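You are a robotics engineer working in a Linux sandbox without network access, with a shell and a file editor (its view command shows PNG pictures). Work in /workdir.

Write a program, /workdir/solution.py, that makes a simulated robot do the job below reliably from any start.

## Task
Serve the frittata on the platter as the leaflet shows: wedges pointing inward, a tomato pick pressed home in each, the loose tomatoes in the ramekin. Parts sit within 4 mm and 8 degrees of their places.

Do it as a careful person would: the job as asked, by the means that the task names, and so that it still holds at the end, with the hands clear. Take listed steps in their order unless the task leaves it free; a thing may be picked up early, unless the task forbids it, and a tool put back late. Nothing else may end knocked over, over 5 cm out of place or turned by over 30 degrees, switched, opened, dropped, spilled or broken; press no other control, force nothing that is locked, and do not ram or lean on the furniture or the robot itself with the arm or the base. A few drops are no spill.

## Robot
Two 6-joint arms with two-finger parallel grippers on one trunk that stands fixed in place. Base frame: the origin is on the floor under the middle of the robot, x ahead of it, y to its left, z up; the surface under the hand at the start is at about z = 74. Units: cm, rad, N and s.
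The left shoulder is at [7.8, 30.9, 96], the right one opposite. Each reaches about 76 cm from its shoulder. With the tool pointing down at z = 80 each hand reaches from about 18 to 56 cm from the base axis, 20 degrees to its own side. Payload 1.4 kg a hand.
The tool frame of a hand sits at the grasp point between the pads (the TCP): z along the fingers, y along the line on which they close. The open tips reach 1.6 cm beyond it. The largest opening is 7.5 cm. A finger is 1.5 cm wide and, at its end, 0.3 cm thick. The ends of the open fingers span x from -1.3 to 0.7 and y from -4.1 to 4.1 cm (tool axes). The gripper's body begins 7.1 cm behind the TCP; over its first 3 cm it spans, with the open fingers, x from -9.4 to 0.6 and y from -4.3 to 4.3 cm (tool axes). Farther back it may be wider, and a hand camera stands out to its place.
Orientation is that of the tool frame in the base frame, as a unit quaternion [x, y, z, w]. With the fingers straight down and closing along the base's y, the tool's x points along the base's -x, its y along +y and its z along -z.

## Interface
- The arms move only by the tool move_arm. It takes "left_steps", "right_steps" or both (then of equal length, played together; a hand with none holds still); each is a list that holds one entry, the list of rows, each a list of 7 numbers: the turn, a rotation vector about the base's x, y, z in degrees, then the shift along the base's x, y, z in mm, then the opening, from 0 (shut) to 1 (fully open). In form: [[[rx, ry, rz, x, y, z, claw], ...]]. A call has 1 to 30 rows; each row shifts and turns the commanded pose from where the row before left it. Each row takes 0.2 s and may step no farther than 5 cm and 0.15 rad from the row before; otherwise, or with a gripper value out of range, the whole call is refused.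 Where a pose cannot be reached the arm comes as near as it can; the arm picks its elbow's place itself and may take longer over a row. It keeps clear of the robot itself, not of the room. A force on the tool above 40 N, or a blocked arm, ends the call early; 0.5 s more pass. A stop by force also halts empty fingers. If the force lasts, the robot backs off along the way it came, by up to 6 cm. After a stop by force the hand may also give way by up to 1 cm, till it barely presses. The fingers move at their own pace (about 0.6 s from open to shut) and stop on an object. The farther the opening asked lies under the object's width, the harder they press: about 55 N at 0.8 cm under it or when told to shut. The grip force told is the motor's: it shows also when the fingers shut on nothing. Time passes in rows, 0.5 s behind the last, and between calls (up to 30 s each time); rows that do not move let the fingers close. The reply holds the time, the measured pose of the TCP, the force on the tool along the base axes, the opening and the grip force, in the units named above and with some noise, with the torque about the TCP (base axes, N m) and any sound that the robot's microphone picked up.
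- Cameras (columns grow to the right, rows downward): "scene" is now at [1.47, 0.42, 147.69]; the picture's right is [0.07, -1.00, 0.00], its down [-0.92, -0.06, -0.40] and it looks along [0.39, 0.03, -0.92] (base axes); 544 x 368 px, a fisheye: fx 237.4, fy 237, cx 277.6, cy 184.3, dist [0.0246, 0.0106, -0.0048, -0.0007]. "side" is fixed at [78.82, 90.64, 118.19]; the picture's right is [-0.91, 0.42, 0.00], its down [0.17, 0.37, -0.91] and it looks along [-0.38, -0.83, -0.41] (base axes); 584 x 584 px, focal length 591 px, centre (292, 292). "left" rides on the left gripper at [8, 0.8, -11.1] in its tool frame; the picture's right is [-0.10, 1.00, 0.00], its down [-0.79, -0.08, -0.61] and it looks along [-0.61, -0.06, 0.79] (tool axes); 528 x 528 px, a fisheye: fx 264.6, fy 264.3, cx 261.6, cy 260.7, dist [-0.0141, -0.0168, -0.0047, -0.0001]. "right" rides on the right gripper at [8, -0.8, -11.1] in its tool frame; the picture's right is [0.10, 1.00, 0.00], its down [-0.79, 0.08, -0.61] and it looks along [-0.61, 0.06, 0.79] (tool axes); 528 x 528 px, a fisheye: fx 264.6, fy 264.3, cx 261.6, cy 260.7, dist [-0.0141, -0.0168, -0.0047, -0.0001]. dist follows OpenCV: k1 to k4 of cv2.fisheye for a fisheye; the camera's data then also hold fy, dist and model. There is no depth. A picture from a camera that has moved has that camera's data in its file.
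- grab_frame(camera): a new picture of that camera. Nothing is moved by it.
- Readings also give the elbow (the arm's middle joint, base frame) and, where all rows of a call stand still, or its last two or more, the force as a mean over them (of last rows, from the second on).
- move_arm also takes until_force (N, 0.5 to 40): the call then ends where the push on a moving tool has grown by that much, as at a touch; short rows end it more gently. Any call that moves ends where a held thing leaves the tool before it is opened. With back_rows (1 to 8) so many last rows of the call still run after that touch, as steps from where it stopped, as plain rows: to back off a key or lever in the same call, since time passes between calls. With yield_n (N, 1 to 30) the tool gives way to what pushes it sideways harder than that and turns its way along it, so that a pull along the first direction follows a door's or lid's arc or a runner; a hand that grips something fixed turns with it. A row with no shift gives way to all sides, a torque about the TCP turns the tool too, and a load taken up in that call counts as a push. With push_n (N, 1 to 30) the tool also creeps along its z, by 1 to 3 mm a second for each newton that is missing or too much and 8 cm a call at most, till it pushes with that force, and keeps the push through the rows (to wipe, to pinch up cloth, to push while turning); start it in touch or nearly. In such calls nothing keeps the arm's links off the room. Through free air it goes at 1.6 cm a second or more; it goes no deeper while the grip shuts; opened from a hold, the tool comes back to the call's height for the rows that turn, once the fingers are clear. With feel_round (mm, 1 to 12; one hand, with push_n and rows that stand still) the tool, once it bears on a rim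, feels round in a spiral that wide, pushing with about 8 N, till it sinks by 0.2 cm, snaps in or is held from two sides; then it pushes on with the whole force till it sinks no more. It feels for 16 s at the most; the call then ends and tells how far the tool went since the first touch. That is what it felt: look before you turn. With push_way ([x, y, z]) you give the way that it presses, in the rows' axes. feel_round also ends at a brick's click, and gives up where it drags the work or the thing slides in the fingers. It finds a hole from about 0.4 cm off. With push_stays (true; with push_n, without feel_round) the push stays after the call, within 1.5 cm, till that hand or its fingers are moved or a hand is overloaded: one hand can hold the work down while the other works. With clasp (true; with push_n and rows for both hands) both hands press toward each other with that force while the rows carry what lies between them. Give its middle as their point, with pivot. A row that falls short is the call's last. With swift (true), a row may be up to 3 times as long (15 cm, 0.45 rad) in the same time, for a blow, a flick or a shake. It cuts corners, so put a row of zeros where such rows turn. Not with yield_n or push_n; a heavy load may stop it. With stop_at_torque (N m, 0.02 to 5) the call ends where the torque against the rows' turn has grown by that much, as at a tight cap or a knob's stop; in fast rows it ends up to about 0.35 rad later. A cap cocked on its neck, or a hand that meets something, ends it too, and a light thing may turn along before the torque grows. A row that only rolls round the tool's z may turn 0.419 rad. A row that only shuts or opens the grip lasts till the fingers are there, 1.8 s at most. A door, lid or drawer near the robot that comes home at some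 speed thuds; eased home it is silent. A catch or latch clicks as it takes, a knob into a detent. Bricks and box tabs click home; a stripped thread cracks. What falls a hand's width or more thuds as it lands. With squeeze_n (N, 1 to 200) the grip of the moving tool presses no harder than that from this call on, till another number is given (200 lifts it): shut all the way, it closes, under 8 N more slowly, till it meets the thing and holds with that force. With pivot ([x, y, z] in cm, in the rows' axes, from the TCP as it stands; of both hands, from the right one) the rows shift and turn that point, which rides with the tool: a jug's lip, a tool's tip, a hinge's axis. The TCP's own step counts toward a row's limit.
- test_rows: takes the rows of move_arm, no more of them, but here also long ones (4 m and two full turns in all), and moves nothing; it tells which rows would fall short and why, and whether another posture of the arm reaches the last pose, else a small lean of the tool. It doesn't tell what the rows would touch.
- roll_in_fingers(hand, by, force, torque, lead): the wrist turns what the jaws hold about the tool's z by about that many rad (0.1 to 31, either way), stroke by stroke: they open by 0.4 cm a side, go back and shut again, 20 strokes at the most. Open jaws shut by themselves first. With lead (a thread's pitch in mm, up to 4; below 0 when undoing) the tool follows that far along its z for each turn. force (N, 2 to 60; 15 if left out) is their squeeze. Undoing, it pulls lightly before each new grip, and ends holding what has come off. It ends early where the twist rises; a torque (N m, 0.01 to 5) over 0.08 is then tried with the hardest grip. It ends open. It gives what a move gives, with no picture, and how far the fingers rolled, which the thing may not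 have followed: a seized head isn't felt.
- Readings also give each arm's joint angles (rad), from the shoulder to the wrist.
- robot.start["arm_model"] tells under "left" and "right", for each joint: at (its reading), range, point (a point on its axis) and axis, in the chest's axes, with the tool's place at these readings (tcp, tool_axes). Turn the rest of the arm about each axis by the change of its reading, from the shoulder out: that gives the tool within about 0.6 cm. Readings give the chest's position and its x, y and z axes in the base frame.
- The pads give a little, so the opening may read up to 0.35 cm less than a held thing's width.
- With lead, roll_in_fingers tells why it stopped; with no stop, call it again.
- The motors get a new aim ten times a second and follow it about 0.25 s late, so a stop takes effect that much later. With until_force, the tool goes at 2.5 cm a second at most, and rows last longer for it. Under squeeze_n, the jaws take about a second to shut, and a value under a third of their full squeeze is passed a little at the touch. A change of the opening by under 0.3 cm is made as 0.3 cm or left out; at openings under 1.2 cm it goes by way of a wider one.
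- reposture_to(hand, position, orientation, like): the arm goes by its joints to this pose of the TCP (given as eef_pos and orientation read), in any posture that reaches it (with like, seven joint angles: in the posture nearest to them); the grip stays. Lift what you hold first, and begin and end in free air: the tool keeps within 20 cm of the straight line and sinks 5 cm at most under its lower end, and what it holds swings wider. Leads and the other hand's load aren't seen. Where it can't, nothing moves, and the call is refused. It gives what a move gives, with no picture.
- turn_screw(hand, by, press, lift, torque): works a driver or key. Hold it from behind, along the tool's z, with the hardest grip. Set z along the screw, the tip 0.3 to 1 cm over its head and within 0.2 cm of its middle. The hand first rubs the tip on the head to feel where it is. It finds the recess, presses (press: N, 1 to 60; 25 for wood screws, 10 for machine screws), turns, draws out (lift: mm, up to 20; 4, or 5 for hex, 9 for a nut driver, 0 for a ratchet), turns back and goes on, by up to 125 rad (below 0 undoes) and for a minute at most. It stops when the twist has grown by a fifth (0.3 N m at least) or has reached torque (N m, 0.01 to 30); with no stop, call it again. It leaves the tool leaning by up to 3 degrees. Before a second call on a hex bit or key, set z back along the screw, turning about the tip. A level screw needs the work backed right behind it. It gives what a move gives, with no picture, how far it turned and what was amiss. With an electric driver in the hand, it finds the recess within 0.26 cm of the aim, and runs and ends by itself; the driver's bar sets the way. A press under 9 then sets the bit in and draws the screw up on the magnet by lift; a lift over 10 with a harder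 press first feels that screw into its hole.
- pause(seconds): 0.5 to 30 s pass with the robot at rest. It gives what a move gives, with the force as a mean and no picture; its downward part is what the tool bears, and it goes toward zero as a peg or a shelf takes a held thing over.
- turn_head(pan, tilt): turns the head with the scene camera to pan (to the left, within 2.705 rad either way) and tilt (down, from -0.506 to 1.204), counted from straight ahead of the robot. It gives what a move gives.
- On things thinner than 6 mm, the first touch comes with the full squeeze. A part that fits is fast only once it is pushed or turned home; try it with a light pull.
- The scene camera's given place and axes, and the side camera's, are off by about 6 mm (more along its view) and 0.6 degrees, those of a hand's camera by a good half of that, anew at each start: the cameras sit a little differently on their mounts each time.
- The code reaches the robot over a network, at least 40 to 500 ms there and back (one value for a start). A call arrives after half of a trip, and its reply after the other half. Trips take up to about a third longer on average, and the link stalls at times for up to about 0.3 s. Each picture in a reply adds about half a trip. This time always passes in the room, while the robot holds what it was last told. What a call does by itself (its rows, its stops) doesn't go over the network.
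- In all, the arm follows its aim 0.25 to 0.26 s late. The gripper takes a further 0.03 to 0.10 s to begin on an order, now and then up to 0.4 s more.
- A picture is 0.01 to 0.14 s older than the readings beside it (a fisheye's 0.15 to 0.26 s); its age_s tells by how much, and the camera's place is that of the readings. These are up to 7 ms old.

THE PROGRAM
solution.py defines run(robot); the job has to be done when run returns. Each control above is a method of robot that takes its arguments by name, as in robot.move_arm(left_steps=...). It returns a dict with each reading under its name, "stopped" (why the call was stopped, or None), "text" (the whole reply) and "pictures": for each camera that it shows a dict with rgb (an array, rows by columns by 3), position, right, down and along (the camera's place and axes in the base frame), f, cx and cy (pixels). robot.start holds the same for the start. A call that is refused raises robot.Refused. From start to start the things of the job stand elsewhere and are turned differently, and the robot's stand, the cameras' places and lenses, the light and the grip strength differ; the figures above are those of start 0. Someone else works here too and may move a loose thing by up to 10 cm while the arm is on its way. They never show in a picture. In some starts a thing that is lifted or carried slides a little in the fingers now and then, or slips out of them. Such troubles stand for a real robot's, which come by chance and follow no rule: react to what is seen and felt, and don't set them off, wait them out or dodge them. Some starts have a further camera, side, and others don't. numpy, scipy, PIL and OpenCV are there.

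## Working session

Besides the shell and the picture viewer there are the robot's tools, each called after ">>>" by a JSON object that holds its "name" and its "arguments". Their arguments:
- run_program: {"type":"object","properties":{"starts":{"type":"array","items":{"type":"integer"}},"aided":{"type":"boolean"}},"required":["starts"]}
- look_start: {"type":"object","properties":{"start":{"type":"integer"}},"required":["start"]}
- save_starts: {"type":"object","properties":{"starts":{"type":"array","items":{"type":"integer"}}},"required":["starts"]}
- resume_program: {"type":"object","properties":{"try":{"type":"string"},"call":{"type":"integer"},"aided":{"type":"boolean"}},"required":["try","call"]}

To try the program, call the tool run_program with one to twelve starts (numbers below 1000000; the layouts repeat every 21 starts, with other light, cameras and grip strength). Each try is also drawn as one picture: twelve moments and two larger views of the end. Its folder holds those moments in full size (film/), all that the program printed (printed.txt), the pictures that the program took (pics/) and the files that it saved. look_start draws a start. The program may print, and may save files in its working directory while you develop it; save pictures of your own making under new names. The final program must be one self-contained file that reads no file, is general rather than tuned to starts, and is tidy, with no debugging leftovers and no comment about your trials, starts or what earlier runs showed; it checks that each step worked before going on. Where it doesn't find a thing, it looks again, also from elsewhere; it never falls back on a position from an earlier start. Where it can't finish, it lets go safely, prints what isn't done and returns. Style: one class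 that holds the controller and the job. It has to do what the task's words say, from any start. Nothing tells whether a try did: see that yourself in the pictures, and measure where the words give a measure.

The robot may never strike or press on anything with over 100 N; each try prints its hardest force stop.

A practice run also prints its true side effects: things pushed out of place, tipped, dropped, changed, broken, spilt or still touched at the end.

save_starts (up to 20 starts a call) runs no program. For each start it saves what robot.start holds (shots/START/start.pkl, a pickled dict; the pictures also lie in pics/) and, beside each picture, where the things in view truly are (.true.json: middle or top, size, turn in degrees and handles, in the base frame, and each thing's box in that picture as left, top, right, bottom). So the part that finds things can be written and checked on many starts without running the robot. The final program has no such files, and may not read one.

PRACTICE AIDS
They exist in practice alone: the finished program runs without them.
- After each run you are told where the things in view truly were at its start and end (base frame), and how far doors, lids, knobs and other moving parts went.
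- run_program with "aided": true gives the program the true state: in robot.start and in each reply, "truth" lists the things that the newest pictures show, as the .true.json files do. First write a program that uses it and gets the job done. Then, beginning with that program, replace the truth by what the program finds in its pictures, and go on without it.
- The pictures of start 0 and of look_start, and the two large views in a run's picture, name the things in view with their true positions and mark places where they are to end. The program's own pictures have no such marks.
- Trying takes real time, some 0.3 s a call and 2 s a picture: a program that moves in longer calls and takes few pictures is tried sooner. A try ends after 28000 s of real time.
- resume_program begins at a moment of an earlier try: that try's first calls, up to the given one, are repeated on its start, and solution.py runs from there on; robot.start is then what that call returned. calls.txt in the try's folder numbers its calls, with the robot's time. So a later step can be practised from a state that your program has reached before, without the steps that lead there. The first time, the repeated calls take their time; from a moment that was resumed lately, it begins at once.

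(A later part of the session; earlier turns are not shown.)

```bash
cd /workdir; cat src/e_motion.py src/f_look.py
```

```text
# ---------------------------------------------------------------- the controller and the job

HOME = {"left": pose(DOWNWARD, [29, 36, 97]), "right": pose(DOWNWARD, [29, -29, 97])}
# Postures of the survey: the TCP's place, then yaw, bank and tilt in degrees.
SURVEY = {
    "right": [(33, -33, 100, 15, -10, 35), (40, -9, 90, 15, 40, 45), (44, 2, 89, -25, -5, 40), (33, -22, 88, -40, 0, 0),
              (57, -27, 89, 0, -10, 30), (59, -31, 89, 5, -5, 20), (55, -11, 88, 75, 10, 40), (33, 1, 89, 70, -10, 15),
              (48, -33, 91, 70, -10, -25), (48, -22, 87, 110, 0, -20), (33, -34, 88, 50, -10, -15)],
    "left": [(37, 46, 92, 10, 5, 10), (42, 8, 88, 0, -15, 45), (42, 9, 89, 65, 0, -20), (38, 18, 87, 40, 0, -25),
             (57, 20, 90, -20, -35, 30), (54, 40, 98, 0, -5, 25), (49, 42, 93, -25, -20, 30), (30, 46, 92, 0, -30, 35),
             (41, 22, 89, -75, 40, 45), (54, 40, 90, -80, 15, -25), (48, -1, 95, -90, 20, 10)],
}
ORDER = ("ramekin", "tomato", "wedge", "pick")
PATIENCE = 14
SQUEEZES = {"ramekin": 20, "tomato": 3, "wedge": 3, "pick": 3}


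def survey_poses(arm):
    return [pose(tool_rotation(*deg(row[3:])), row[:3]) for row in SURVEY[arm.name]]


class FrittataServer:
    """Drives both arms and does the job. A step that goes wrong raises RuntimeError and is tried anew."""

    def __init__(self, robot):
        self.robot, self.reply = robot, robot.start
        self.left, self.right = self.arms = [read_arm(robot.start, hand) for hand in HANDS]
        for arm in self.arms:
            arm.command = read_angles(arm, self.read_pose(arm))
            arm.seat = inverse(self.read_pose(arm)) @ camera_pose(robot.start["pictures"][arm.name])
            arm.way, arm.claw, arm.load, arm.held, arm.grip = np.zeros(6), 1.0, None, None, 0.0
            arm.lag, arm.lag_doubt = np.r_[LAG_MEAN.ravel(), np.zeros(6)], np.diag(np.r_[LAG_SPREAD ** 2, np.diag(OFFSET_DOUBT)])
        self.take(robot.start)
        self.scene = Record(things=[], field=distance_field(unknown_heights()), lane=None)
        self.platter, self.lost = None, []
        self.troubled, self.failures = False, Counter()

    # ------------------------------------------------------------ readings and commands

    def read_pose(self, arm):
        return pose(Rotation.from_quat(self.reply[arm.name + "_orientation"]).as_matrix(), self.reply[arm.name + "_eef_pos"])

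    def take(self, reply):
        self.reply = reply
        for arm in self.arms:
            arm.reading, arm.gap = read_angles(arm, self.read_pose(arm)), reply[arm.name + "_finger_gap"]

    def other(self, arm):
        return self.right if arm is self.left else self.left

    def send(self, arms, commands, **options):
        """Plays a list of commanded joint angles for each arm; tells whether all of it ran."""
        paths = [np.clip([arm.command, *path], np.maximum(arm.low, [-9, -9, 0.05, -9, -9, -9]) + 0.005,
                         arm.high - 0.005) for arm, path in zip(arms, commands)]
        coarse, times = [tool_pose(arm, path) for arm, path in zip(arms, paths)], [0]
        for i in range(len(paths[0]) - 1):
            twists = np.array([twist_to(poses[i], poses[i + 1]) for poses in coarse])
            count = int(max(norm(twists[:, :3]).max() / 0.125, norm(twists[:, 3:]).max() / 4)) + 1
            times += list(i + np.arange(1, count + 1) / count)
        paths = [np.stack([np.interp(times, np.arange(len(path)), joint) for joint in path.T], -1) for path in paths]
        for first in range(0, len(times) - 1, 30):
            rows = {}
            for arm, path in zip(arms, paths):
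                poses = tool_pose(arm, np.vstack([arm.command, path[first + 1:first + 31]]))
                rows[arm.name + "_steps"] = [[np.r_[np.degrees(step[:3]), 10 * step[3:], arm.claw].tolist()
                                              for step in map(twist_to, poses, poses[1:])]]
            self.take(self.robot.move_arm(**rows, **options))
            short = re.search(r"out of reach.*?row (\d+)", self.reply["text"])
            for arm, path in zip(arms, paths):
                arm.command = path[first:first + 31][int(short[1]) if short else -1]
                arm.lag_doubt[24:, 24:] += OFFSET_DOUBT * bool(short)
            if self.reply["stopped"]:
                self.take_stop()
            if self.reply["stopped"] or short:
                return False
        return True

    def take_stop(self):
        """After a stop the robot counts its rows from where the hands are."""
        for arm in self.arms:
            arm.command, arm.lag[24:] = arm.reading, 0
            arm.lag_doubt[24:], arm.lag_doubt[:, 24:] = 0, 0
            arm.lag_doubt[24:, 24:] = OFFSET_DOUBT
            if arm.load and "(%s hand): the held thing left" % arm.name in self.reply["stopped"]:
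                self.lose_load(arm)

    def follow(self, arms, paths, touching=False, **options):
        """Leads the arms through true joint angles, with commands that allow for their flaws and their friction.

        At the end the joints are eased, or else the next jolt would make them slip on.
        """
        commands, ways = [], []
        for arm, path in zip(arms, paths):
            at, way, steps = true_angles(arm), np.zeros(6), []
            for goal in path:
                moving = (np.abs(goal - at) > 0.002) | (way * (goal - at) > 0)
                way, at = np.where(moving, np.sign(goal - at), way), np.where(moving, goal, at)
                reading, flank = at, np.where(way, way, arm.way)
                for _ in range(2):
                    reading = reading + at - true_angles(arm, reading, flank)
                steps.append(command_for(arm, reading, np.where(way, way, REST_DRIVE * flank)))
            commands.append(steps + steps[-1:] * 3 + [command_for(arm, reading, REST_DRIVE * flank)])
            ways.append(way)
        arrived = self.send(arms, commands, **options)
        for arm, way, steps in zip(arms, ways, commands):
            arm.way = np.where(way, way, arm.way)
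            if arrived and not touching and way.any():
                self.learn_lag(arm, steps[-2], way)
        if not arrived:
            raise RuntimeError(self.reply["stopped"] or "a pose was out of reach")

    @staticmethod
    def learn_lag(arm, command, way):
        """A Kalman step on how far the joints that moved trail their command."""
        terms = lag_terms(arm, arm.reading, way)[way != 0]
        surprise = (command - arm.reading)[way != 0] * 1e3 - terms @ arm.lag
        arm.lag_doubt[24:, 24:] += np.diag([0.02] * 3 + [0.3] * 3)
        spread = terms @ arm.lag_doubt @ terms.T + 6 * np.eye(len(terms))
        if surprise @ np.linalg.solve(spread, surprise) > 60:
            arm.lag_doubt[24:, 24:] += np.diag([20] * 3 + [50] * 3) ** 2
            spread = terms @ arm.lag_doubt @ terms.T + 6 * np.eye(len(terms))
        gain = arm.lag_doubt @ terms.T @ np.linalg.inv(spread)
        arm.lag += gain @ surprise
        arm.lag_doubt -= gain @ terms @ arm.lag_doubt

    def fingers(self, arms, gap, squeeze=20):
        for arm in arms:
            arm.claw = min(gap / FULL_GAP, 1.0)
        for _ in range(1 if gap else 2):
            self.send(arms, [[arm.command] for arm in arms], squeeze_n=squeeze)

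    def relax(self, arms):
        """Takes the push out of arms that were sent farther than they got."""
        self.send(arms, [[command_for(arm, arm.reading, REST_DRIVE * arm.way)] * 2 for arm in arms])

    # ------------------------------------------------------------ moves

    def swing(self, arm, *stations):
        """Goes through postures by the joints. What a picture told of the hand's own place holds only nearby."""
        if np.abs(stations[-1] - arm.reading).max() > 0.4:
            arm.slack = np.zeros(6)
        path, pace = [true_angles(arm)], 0.06 if arm.load else 0.09
        for station in stations:
            start = path[-1]
            path += [start + t * (station - start) for t in eased(int(4 + np.abs(station - start).max() / pace))]
        self.follow([arm], [path[1:]])

    def line(self, arm, goal, pace=1.2, **options):
        """Leads the tool straight to a pose."""
        start = true_pose(arm)
        twist = twist_to(start, goal)
        count = int(max(6, 2 + norm(twist[3:]) / pace, 2 + norm(twist[:3]) / 0.06))
        self.follow([arm], [joint_angles(arm, np.array([nudged(start, t * twist) for t in eased(count)]))], **options)

    def settle(self, arm, goal, tolerance=0.12, point=PAD, tries=4, **options):
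        """Brings a point of the tool to where it is in this pose, with less heed to its height."""
        for _ in range(tries):
            q = true_angles(arm)
            lack = norm((apply(goal, point) - apply(tool_pose(arm, q), point)) * [1, 1, 0.5])
            step = trim(arm, q, goal, point)
            if lack < tolerance or not step.any():
                return
            if lack > 0.6:
                self.line(arm, goal, **options)
            else:
                self.follow([arm], [q + np.outer(eased(6), step)], **options)

    def descend(self, arm, goal, height=1.6):
        self.settle(arm, backed(goal, height), 0.2, tries=2)
        self.settle(arm, goal)

    def rise(self, arm):
        self.line(arm, raised(arm, true_pose(arm), HOVER), touching=True)

    def hover(self, arm, goal):
        self.travel(arm, joint_angles(arm, raised(arm, goal, HOVER)))

    def travel(self, arm, goal):
        """Goes to a posture by the first of several ways that keeps clear of everything."""
        start, other, load = true_angles(arm), self.other(arm), load_points(arm)
        gap = arm.gap if arm.load else arm.claw * FULL_GAP
        needed = min(1.5, clearance(self.scene, arm, np.array([start, goal]), gap, load).min() - 0.15)
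        room = min(-0.15, joint_room(arm, start) - 0.02)
        for stations in detours(arm, start, goal):
            path = np.vstack([np.linspace(a, b, int(3 + np.abs(b - a).max() / 0.03)) for a, b in zip([start] + stations, stations)])
            if clearance(self.scene, arm, path, gap, load).min() >= needed and joint_room(arm, path).min() > room:
                if arms_apart(arm, path, other, true_angles(other)).min() < min(2, arms_apart(arm, start, other, true_angles(other)) - 0.5):
                    self.park(other)
                return self.swing(arm, *stations)
        raise RuntimeError("no free way for the %s arm" % arm.name)

    def park(self, arm):
        if norm(pos(true_pose(arm)) - pos(HOME[arm.name])) > 3:
            self.travel(arm, joint_angles(arm, HOME[arm.name]))

    # ------------------------------------------------------------ looking

    def all(self, *kinds, home=None):
        return [thing for thing in self.scene.things if thing.kind in kinds and home in (None, thing.home)]

    def look(self, arm):
        view = make_view(self.robot.grab_frame(camera=arm.name)["pictures"][arm.name], arm, self.other(arm))
        arm.reading = view.reading
        return view

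    def survey(self):
        """Looks over the whole table, finds the things, maps all else and calibrates the arms."""
        views, things = [], self.scene.things
        for arm in self.arms:
            if things:
                self.park(arm)
            self.swing(arm, joint_angles(arm, HOME[arm.name]))
        for shift in (0, 3, -3)[:1 if things else 3]:
            for arm in self.arms:
                for tool in survey_poses(arm):
                    self.swing(arm, joint_angles(arm, shifted(tool, [-abs(shift), shift, abs(shift)])))
                    views.append(self.look(arm))
                self.swing(arm, joint_angles(arm, HOME[arm.name]))
                arm.table = table_colour([view for view in views if view.arm is arm])
            things[:] = still_there(views, things)
            make_out(views, things, self.arms)
            if not any(missing(things, kind) for kind in COUNTS):
                break
        for arm in self.arms:
            arm.flaw_mean, arm.flaw_hold = arm.flaws, 1e6 * np.diag(FLAW_SPREAD ** -2)
        if not self.all("platter"):
            raise RuntimeError("the platter was not found")
        self.platter, self.lost = self.all("platter")[0], []
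        align_ribs(views, self.platter, but(things, self.platter))
        self.scene.field = distance_field(map_heights(views, things))
        return views

    def lose(self, thing):
        self.scene.things = but(self.scene.things, thing)
        self.lost.append(thing)

    def lose_load(self, arm):
        arm.load.pose = true_pose(arm) @ arm.held
        self.lost.append(arm.load)
        arm.load = None

    def seek(self, thing):
        """Looks for a lost thing around its last place, and then over the whole table."""
        point, views = np.r_[thing.pose[:2, 3], TABLE + 1], []
        arm = min(self.arms, key=lambda arm: norm(point - arm.base))
        for count in range(5 if thing.kind != "platter" else 0):
            self.travel(arm, viewpoint(self.scene, arm, point, views, distances=(8, 12) if count < 3 else (14, 18)))
            views.append(self.look(arm))
            if count in (2, 4):
                self.scene.things += find_things(views, self.scene.things)
                if not missing(self.scene.things, thing.kind):
                    return
        self.survey()

    def move_platter(self, frame):
        for thing in [thing for thing in self.scene.things if rides(self.platter, thing)]:
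            thing.pose = frame @ inverse(self.platter.pose) @ thing.pose
        self.platter.pose = frame

    def observe(self, arm, focus=(), loose=(), reach=30):
        """Takes a picture where the hand is, and fits what it holds, the things in focus and the hand's own place to it."""
        view, others = self.look(arm), []
        if arm.load:
            arm.load.pose, others = view.tool @ arm.held, [arm.load]
            adjust([view], [tie(arm.load, 0.08, 0.08, 0.15, 0.15)], (6, 3, 1.5), self.scene.things, reach=16)
            if arm.load.shown > 0.4 * len(outline(arm.load.parts[0], UP * 99)[0]) and arm.load.match > 0.6:
                arm.held = inverse(view.tool) @ arm.load.pose
            arm.load.pose = view.tool @ arm.held
        self.refit([view], focus, loose, others, reach)
        arm.slack = view.slack
        return view

    def refit(self, views, focus=(), loose=(), others=(), reach=30):
        """Fits the things in focus anew, of which the loose ones may be a little off; those around them are landmarks."""
        things = self.scene.things
        near = [thing for thing in things if among(thing, focus) or any(
            norm(pos(thing.pose) - pos(view.tool)) < 14 + 1.5 * thing.parts[0].size for view in views)]
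        before = [thing.pose for thing in near]
        for thing in loose:
            adjust(views, [let_rest(thing)], (5, 2.5), [*others, *but(things, thing)], reach)
        adjust(views, [hold_still(thing, among(thing, loose), 0.03 * len(views) ** 2) for thing in near], (4, 2, 1.2), [*others, *but(things, *near)],
               arms=[arm for arm in self.arms if any(view.arm is arm for view in views)])
        kept = focus if len(views) > 1 else loose
        if among(self.platter, kept):
            align_ribs(views, self.platter, [*others, *but(things, self.platter)], 8 if among(self.platter, loose) else 3)
        after, gone = [thing.pose for thing in near], [thing for thing in focus if vanished(thing, things)]
        for thing, frame in zip(near, before):
            thing.pose = frame
        for thing in gone:
            if reach < 30 or not among(thing, loose):
                return self.refit(views, focus, [*but(loose, thing), thing], others)
            self.lose(thing)
            raise RuntimeError("the %s is not where it was" % thing.kind)
        for thing, frame in sorted(zip(near, after), key=lambda pair: pair[0] is not self.platter):
            if among(thing, kept) and among(thing, focus) and thing.due > 16:
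                if thing is self.platter:
                    self.move_platter(frame)
                thing.pose = frame

    def inspect(self, arm, thing, count=2):
        """Looks down on a thing on the platter from several sides, and fits it and what is served there anew."""
        views = []
        for _ in range(count):
            self.travel(arm, viewpoint(self.scene, arm, pos(thing.pose), views))
            views.append(self.look(arm))
        self.refit(views, [self.platter, thing, *self.all("ramekin", "wedge", home=True)], [thing])

    def sight_pick(self, arm):
        """Fits the pick in a hand to the pictures of both hands, at whatever angle it is."""
        views, rivals = [self.look(arm), self.look(self.other(arm))], []
        for angle in tip_angle(arm.held), *deg([25, 45, 65, 90, 115]):
            for view in views:
                view.slack = np.zeros(6)
                view.tool, view.eye = mounted(view, view.arm.flaws)
            pick = make_thing("pick", views[0].tool @ pose(about(1, angle - tip_angle(arm.held)) @ rot(arm.held), pos(arm.held)))
            adjust(views, [tie(pick, 0.3, 0.3, 0.3, 0.3)], (5, 3, 1.5, 1.2), reach=10, arms=self.arms)
            rivals.append(Record(score=pick.shown * pick.match, held=inverse(views[0].tool) @ pick.pose, slack=views[1].slack))
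        best = max(rivals, key=lambda rival: rival.score)
        if best.score < 20:
            raise RuntimeError("the pick is not seen in the hand")
        arm.held, self.other(arm).slack = best.held, best.slack
```

```bash
cd /workdir; cat src/g_handle.py src/h_job.py
```

```text
    # ------------------------------------------------------------ handling things

    def take_up(self, grasp):
        """Looks at the thing from above its grasp, goes down, grips it and lifts it."""
        arm, thing, planned = grasp.arm, grasp.thing, grasp.thing.pose
        arm.claw, thing.tries = grasp.gap / FULL_GAP, thing.tries + 1
        self.hover(arm, grasp.tool)
        self.observe(arm, [thing], [thing])
        tool = shifted(grasp.tool, pos(thing.pose) - pos(planned))
        if norm(twist_to(planned, thing.pose) * [5, 5, 5, 1, 1, 1]) > 1.2:
            raise RuntimeError("the %s has shifted" % thing.kind)
        self.descend(arm, tool)
        self.fingers([arm], 0, SQUEEZES[thing.kind])
        if not grasp.gap - 3.3 < arm.gap < grasp.gap - 0.25 or (grasp.gap > 2.4 and arm.gap < 0.15):
            raise RuntimeError("the grip on the %s failed" % thing.kind)
        self.observe(arm, [thing], [thing], 12)
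        arm.load, arm.held, arm.grip, thing.home = thing, inverse(true_pose(arm)) @ thing.pose, arm.gap, False
        self.scene.things = but(self.scene.things, thing)
        self.rise(arm)

    def choose_release(self, arm, places):
        arm.load.pose = true_pose(arm) @ arm.held
        release = plan_release(self.scene, arm, places())
        if release is None:
            raise RuntimeError("the %s cannot be set down as it is held" % arm.load.kind)
        return release

    def set_down(self, arm, places, focus=()):
        """Sets what the hand holds on the best of the places, which a function lists, and looks where it came to lie."""
        thing = arm.load
        for _ in range(3):
            release = self.choose_release(arm, places)
            if norm(twist_to(true_pose(arm), raised(arm, release.frame @ inverse(arm.held), HOVER)) * [6, 6, 6, 1, 1, 1]) < 2:
                break
            self.hover(arm, release.frame @ inverse(arm.held))
            self.observe(arm, focus)
        local = inverse(self.platter.pose) @ release.frame

        def goal(height):
            return raised(arm, self.platter.pose @ local @ inverse(arm.held), height)

        self.line(arm, goal(1.5))
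        if focus:
            self.observe(arm, focus)
        self.settle(arm, goal(0.6), 0.15, pos(arm.held), 2)
        self.line(arm, goal(-0.1), touching=True)
        self.settle(arm, goal(-0.1), 0.15, pos(arm.held), 3, touching=True)
        self.let_go(arm, release.gap)
        thing.pose = shifted(thing.pose, -fall(thing) * UP)
        if among(self.platter, focus):
            self.inspect(arm, thing)
        else:
            self.observe(arm, [*focus, thing], [thing], 12)

    def let_go(self, arm, gap):
        arm.load.pose = true_pose(arm) @ arm.held
        self.scene.things.append(arm.load)
        arm.load = None
        self.fingers([arm], gap)
        self.rise(arm)

    def lay_aside(self, arm, user):
        arm.load.laid_aside, arm.load.tries = True, arm.load.tries - 1
        self.set_down(arm, lambda: spare_places(self.scene, arm, user, arm.load))

    def shove(self, arm, wedge, push):
        arm.claw = 0.0
        self.hover(arm, push.start)
        self.observe(arm, [wedge], [wedge])
        self.descend(arm, push.start)
        self.line(arm, push.end, 0.4, touching=True)
        self.line(arm, shifted(true_pose(arm), 0.8 * unit(pos(push.start) - pos(push.end)) + 0.5 * UP), touching=True)
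        self.rise(arm)
        wedge.pose = push.after
        self.lose(wedge)

    def slide_platter(self, goal):
        """Pinches the rim and moves the platter to a place; a filled one so slowly that nothing on it shifts."""
        way, planned = (goal - pos(self.platter.pose)) * [1, 1, 0], pos(self.platter.pose)
        pinches = [pinch for pinch in (plan_slide(self.scene, arm, self.platter, way) for arm in self.arms) if pinch]
        if not pinches:
            raise RuntimeError("the platter's rim cannot be reached")
        pinch = min(pinches, key=lambda pinch: pinch.cost)
        arm, pinch.arm.claw = pinch.arm, RIM_GAP / FULL_GAP
        self.hover(arm, pinch.tool)
        self.observe(arm, [self.platter], [self.platter])
        if norm(pos(self.platter.pose) - planned) > 1:
            raise RuntimeError("the platter has shifted")
        self.descend(arm, shifted(pinch.tool, pos(self.platter.pose) - planned))
        self.fingers([arm], 0, 30)
        start, frame, gone = true_pose(arm), self.platter.pose, 0.0
        try:
            for _ in range(int(norm(way) / 2.5) + 4):
                # Steps are added to the command, so that the soft joints keep the load that they have taken up.
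                step = joint_angles(arm, shifted(start, min(gone + 2.5, norm(way)) * unit(way))) - true_angles(arm)
                if not 0.15 < arm.gap < 1.4 or not self.send([arm], [arm.command + np.outer(steady(10), step)]):
                    raise RuntimeError("the hand is not on the rim")
                gone = (apply(true_pose(arm), FINGERTIP) - apply(start, FINGERTIP)) @ unit(way)
                self.move_platter(shifted(frame, gone * unit(way)))
                if gone > norm(way) - 0.4:
                    break
        finally:
            self.relax([arm])
            self.fingers([arm], RIM_GAP)
            self.rise(arm)
            self.observe(arm, [self.platter], [self.platter])

    def pivot(self, arm):
        """While one hand holds a pick lightly by its tomato, a fingertip of the other swings its stick downward."""
        helper = self.other(arm)
        tool, rotation = plan_pivot(self.scene, arm, helper)
        self.travel(arm, joint_angles(arm, tool))

        def pegs(angles, backs):
            return joint_angles(helper, peg_poses(true_pose(arm), arm.held, rotation, angles, backs))

        helper.claw, aim = 0.0, TIP_ANGLE
        self.travel(helper, pegs(tip_angle(arm.held) + deg(30), 7)[0])
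        self.sight_pick(arm)
        for _ in range(3):
            side = np.sign(tip_angle(arm.held) - TIP_ANGLE)
            first, last = tip_angle(arm.held) + side * deg(32), aim + side * deg(12)
            self.swing(helper, pegs(first, 2.5)[0])
            self.follow([helper], [np.vstack([pegs(first, [1.6, 0.8, 0.2]), pegs(first + eased(16) * (last - first), 0)])], touching=True)
            self.follow([helper], [pegs(last + side * deg(14), [0, 0, 1, 2.5, 4.5, 6, 7])], touching=True)
            self.fingers([arm], 0, 22)
            self.sight_pick(arm)
            if abs(tip_angle(arm.held) - TIP_ANGLE) < deg(9):
                return
            aim -= np.clip(tip_angle(arm.held) - TIP_ANGLE, -0.25, 0.25)
            self.fingers([arm], 0, SQUEEZES["pick"])
        raise RuntimeError("the pick does not turn in the fingers")

    def press(self, arm, force):
        """Adds a downward push at the tip of the held pick; the joints give way as far as it loads them."""
        give = jacobian(arm, arm.reading, apply(arm.held, PICK_TIP))[:3].T @ (-force * UP) / STIFFNESS
        return self.send([arm], [[arm.command + give * step for step in (0.25, 0.5, 0.75, 1, 1, 1)]])

    def enter_hole(self, arm, wedge):
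        """Lowers the tip of the held pick into the hole. Where it stalls on the wedge, it is tried a little nearer and farther."""
        def goal(height):
            upright = turn_between(rot(true_pose(arm)) @ arm.held[:3, 2], UP) @ rot(true_pose(arm))
            return placed(upright, pos(arm.held), apply(wedge.pose, PICK_SEAT) + height * UP + offset * polar(heading(upright[:, 2])))

        for offset in (0, 0.35, -0.35, 0, 0.65, -0.65):
            self.line(arm, goal(2.8), touching=True)
            self.observe(arm, [wedge], [wedge])
            self.settle(arm, goal(2.5), 0.1, apply(arm.held, PICK_TIP))
            self.line(arm, goal(0.7), 0.4, touching=True)
            if apply(true_pose(arm), pos(arm.held))[2] < apply(wedge.pose, PICK_SEAT)[2] + 1.3:
                return self.line(arm, goal(-0.1), touching=True)
        raise RuntimeError("the pick missed the hole")

    def pierce(self, arm, wedge):
        """Leads the held pick into the hole of a wedge and presses it home."""
        pick, release = arm.load, self.choose_release(arm, lambda: pick_places(wedge, arm.held))
        self.hover(arm, shifted(release.frame @ inverse(arm.held), 1.5 * UP))
        self.observe(arm, [wedge], [wedge])
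        self.enter_hole(arm, wedge)
        for _ in range(7):
            self.press(arm, 5)
            if "snap" in self.reply["text"] or self.reply["stopped"]:
                break
        snapped = "snap" in self.reply["text"]
        self.relax([arm])
        if not snapped:
            raise RuntimeError("the pick did not go home")
        self.let_go(arm, release.gap)
        self.scene.things, wedge.parts, wedge.home = but(self.scene.things, pick), PIERCED_WEDGE, False
        self.inspect(arm, wedge)

    # ------------------------------------------------------------ the job

    def best_grasp(self, arm, things, places, limit):
        """A good grasp on one of the things, the nearest first; `places` tells for each where it is to go."""
        options = []
        for thing in things:
            grasp = plan_grasp(self.scene, arm, thing, places(thing))
            if grasp and grasp.cost < limit:
                grasp.cost += 1.5 * thing.tries
                options.append(grasp)
                if grasp.cost < 1.5:
                    break
        return min(options, key=lambda grasp: grasp.cost, default=None)

    def fetch(self, arm, kind, places):
        """Takes up a thing of this kind; where none can be taken as it lies, makes one handier and returns nothing."""
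        things = sorted(self.all(kind, home=False), key=lambda thing: norm(pos(thing.pose) - pos(self.platter.pose)))
        things = self.strays(kind)[:1] or things
        grasp = self.best_grasp(arm, [thing for thing in things if not on_its_side(thing)], lambda thing: places, 7)
        if grasp is None:
            return self.make_handy(arm, things)
        self.take_up(grasp)
        return grasp.thing

    def make_handy(self, user, things):
        """Moves one of the things to a free place near the arm that is to use it, or else gives one a push."""
        for thing in things:
            if on_its_side(thing) and thing.laid_aside:
                return self.topple(user, thing)
        for arm in (user, self.other(user)):
            grasp = self.best_grasp(arm, things, lambda thing: spare_places(self.scene, arm, user, thing), 20)
            if grasp:
                self.take_up(grasp)
                return self.lay_aside(arm, user)
        for thing in things:
            if on_its_side(thing):
                return self.topple(user, thing)
            push = plan_shove(self.scene, user, thing) if thing.kind == "wedge" else None
            if push:
                return self.shove(user, thing, push)
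        raise RuntimeError("no %s can be reached" % things[0].kind)

    def topple(self, arm, wedge):
        """Finds the face of a wedge that has the hole, and pushes the wedge over so that this face is up."""
        faces, views = [wedge.pose, wedge.pose @ pose(about(0, np.pi), np.zeros(3))], []
        for face in faces:
            self.travel(arm, viewpoint(self.scene, arm, apply(face, HOLE), (), unit(face[:3, 2] + 0.6 * UP), (4, 7)))
            views.append(self.look(arm))
        self.refit(views, [wedge], [wedge])
        faces = [make_thing("wedge", wedge.pose @ pose(about(0, angle), np.zeros(3))) for angle in FLIPS]
        wedge.pose = max(faces, key=lambda face: hole_depth(views, face, but(self.scene.things, wedge))).pose
        push = plan_shove(self.scene, arm, wedge)
        if push is None:
            raise RuntimeError("a wedge cannot be pushed off its side")
        self.shove(arm, wedge, push)

    def clear(self, things):
        """Lays one of these things aside; tells whether there was any."""
        for thing in things:
            if thing.tries < 4:
                thing.tries += 1
                self.make_handy(self.left if thing.kind == "wedge" else self.right, [thing])
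                return True
        return False

    def bring_platter(self, goal):
        """Takes one step toward having the platter at a place."""
        lane = np.linspace(pos(self.platter.pose), goal, 12)
        if not self.clear(thing for thing in self.all(*ORDER) if in_the_way(thing, lane, 1.2) and not rides(self.platter, thing)):
            self.slide_platter(goal)

    def strays(self, *kinds):
        """The things of these kinds that lie on or against the platter, but not in their place."""
        return [thing for thing in self.all(*kinds, home=False) if in_the_way(thing, pos(self.platter.pose), 0.3)]

    def serve(self, kind):
        if abs(self.platter.pose[0, 3] - self.scene.lane[-1, 0]) > 2:
            self.bring_platter(self.scene.lane[-1])
        elif not self.clear(self.strays(*ORDER[ORDER.index(kind) + 1:])):
            getattr(self, "serve_" + kind)()

    def serve_ramekin(self):
        if self.fetch(self.right, "ramekin", ramekin_places(self.platter)):
            self.set_down(self.right, lambda: ramekin_places(self.platter), [self.platter])

    def serve_tomato(self):
        ramekin = self.all("ramekin", home=True)[0]
        if self.fetch(self.right, "tomato", None):
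            self.set_down(self.right, lambda: tomato_places(self.right, self.platter, ramekin, self.all("tomato")), [ramekin])

    def serve_wedge(self):
        """Fills the slot in which a wedge lies amiss, or else the farthest empty one."""
        spots, strays = pos(slots(self.platter)), self.strays("wedge")[:1]
        costs = norm(spots - pos(strays[0].pose)) if strays else -norm(spots - self.left.base)
        for wedge in but(self.all("wedge"), *strays):
            costs[distance_to(wedge, spots) < 2.2] = np.inf

        def places():
            return Record(frames=slots(self.platter)[[costs.argmin()]], costs=np.zeros(1))

        if np.isinf(costs.min()):
            self.make_handy(self.left, strays)
        elif self.fetch(self.left, "wedge", places()):
            self.set_down(self.left, places, [self.platter])

    def bare_wedges(self):
        return [wedge for wedge in self.all("wedge", home=True) if not pierced(wedge)]

    def serve_pick(self):
        arm = self.right
        wedge = max(self.bare_wedges(), key=lambda wedge: norm(pos(wedge.pose) - arm.base))
        if self.fetch(arm, "pick", None):
            self.pivot(arm)
            self.pierce(arm, wedge)

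    def next_step(self):
        """The name of the first thing that is still to be done and has not failed too often, and the method for it."""
        for kind in ORDER:
            for thing in self.all(kind, home=False):
                thing.home = in_place(self.scene.things, self.platter, thing, 0.2 + 0.04 * thing.tries)
        ready = {"ramekin": True, "tomato": self.all("ramekin", home=True), "wedge": True, "pick": self.bare_wedges()}
        for kind in ORDER:
            if self.all(kind, home=False) and ready[kind] and self.failures[kind] < PATIENCE:
                return kind, lambda: self.serve(kind)
        if norm(self.scene.lane[0] - pos(self.platter.pose)) > 3.8 and self.failures["platter"] < PATIENCE:
            return "platter", lambda: self.bring_platter(self.scene.lane[2])
        return None, None

    def recover(self):
        """Frees the hands after a step went wrong, and looks for whatever got lost."""
        for arm in self.arms:
            if arm.load and arm.gap < 0.4 * arm.grip:
                self.lose_load(arm)
            if not arm.load and arm.claw == 0 and arm.gap > 0.1:
                self.fingers([arm], arm.gap + 1.4)
            if clearance(self.scene, arm, true_angles(arm)[None], arm.gap, load_points(arm))[0] < 1.5:
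                self.rise(arm)
        for arm in self.arms:
            if arm.load:
                self.lay_aside(arm, arm)
        while self.lost:
            thing = self.lost.pop()
            if missing(self.scene.things, thing.kind):
                self.seek(thing)

    def step(self):
        """Does the next step; tells whether there was one."""
        name = "recovery"
        try:
            if self.failures[name] < PATIENCE and (self.troubled or self.lost):
                self.recover()
            self.troubled = False
            name, action = self.next_step()
            if name:
                action()
        except RuntimeError as trouble:
            print("trying again:", trouble)
            self.failures[name] += 1
            self.troubled = True
        return name is not None

    def begin(self):
        self.survey()
        self.scene.lane = np.linspace(pos(self.platter.pose), workplace(self.scene, self.arms, self.platter), 12)
```

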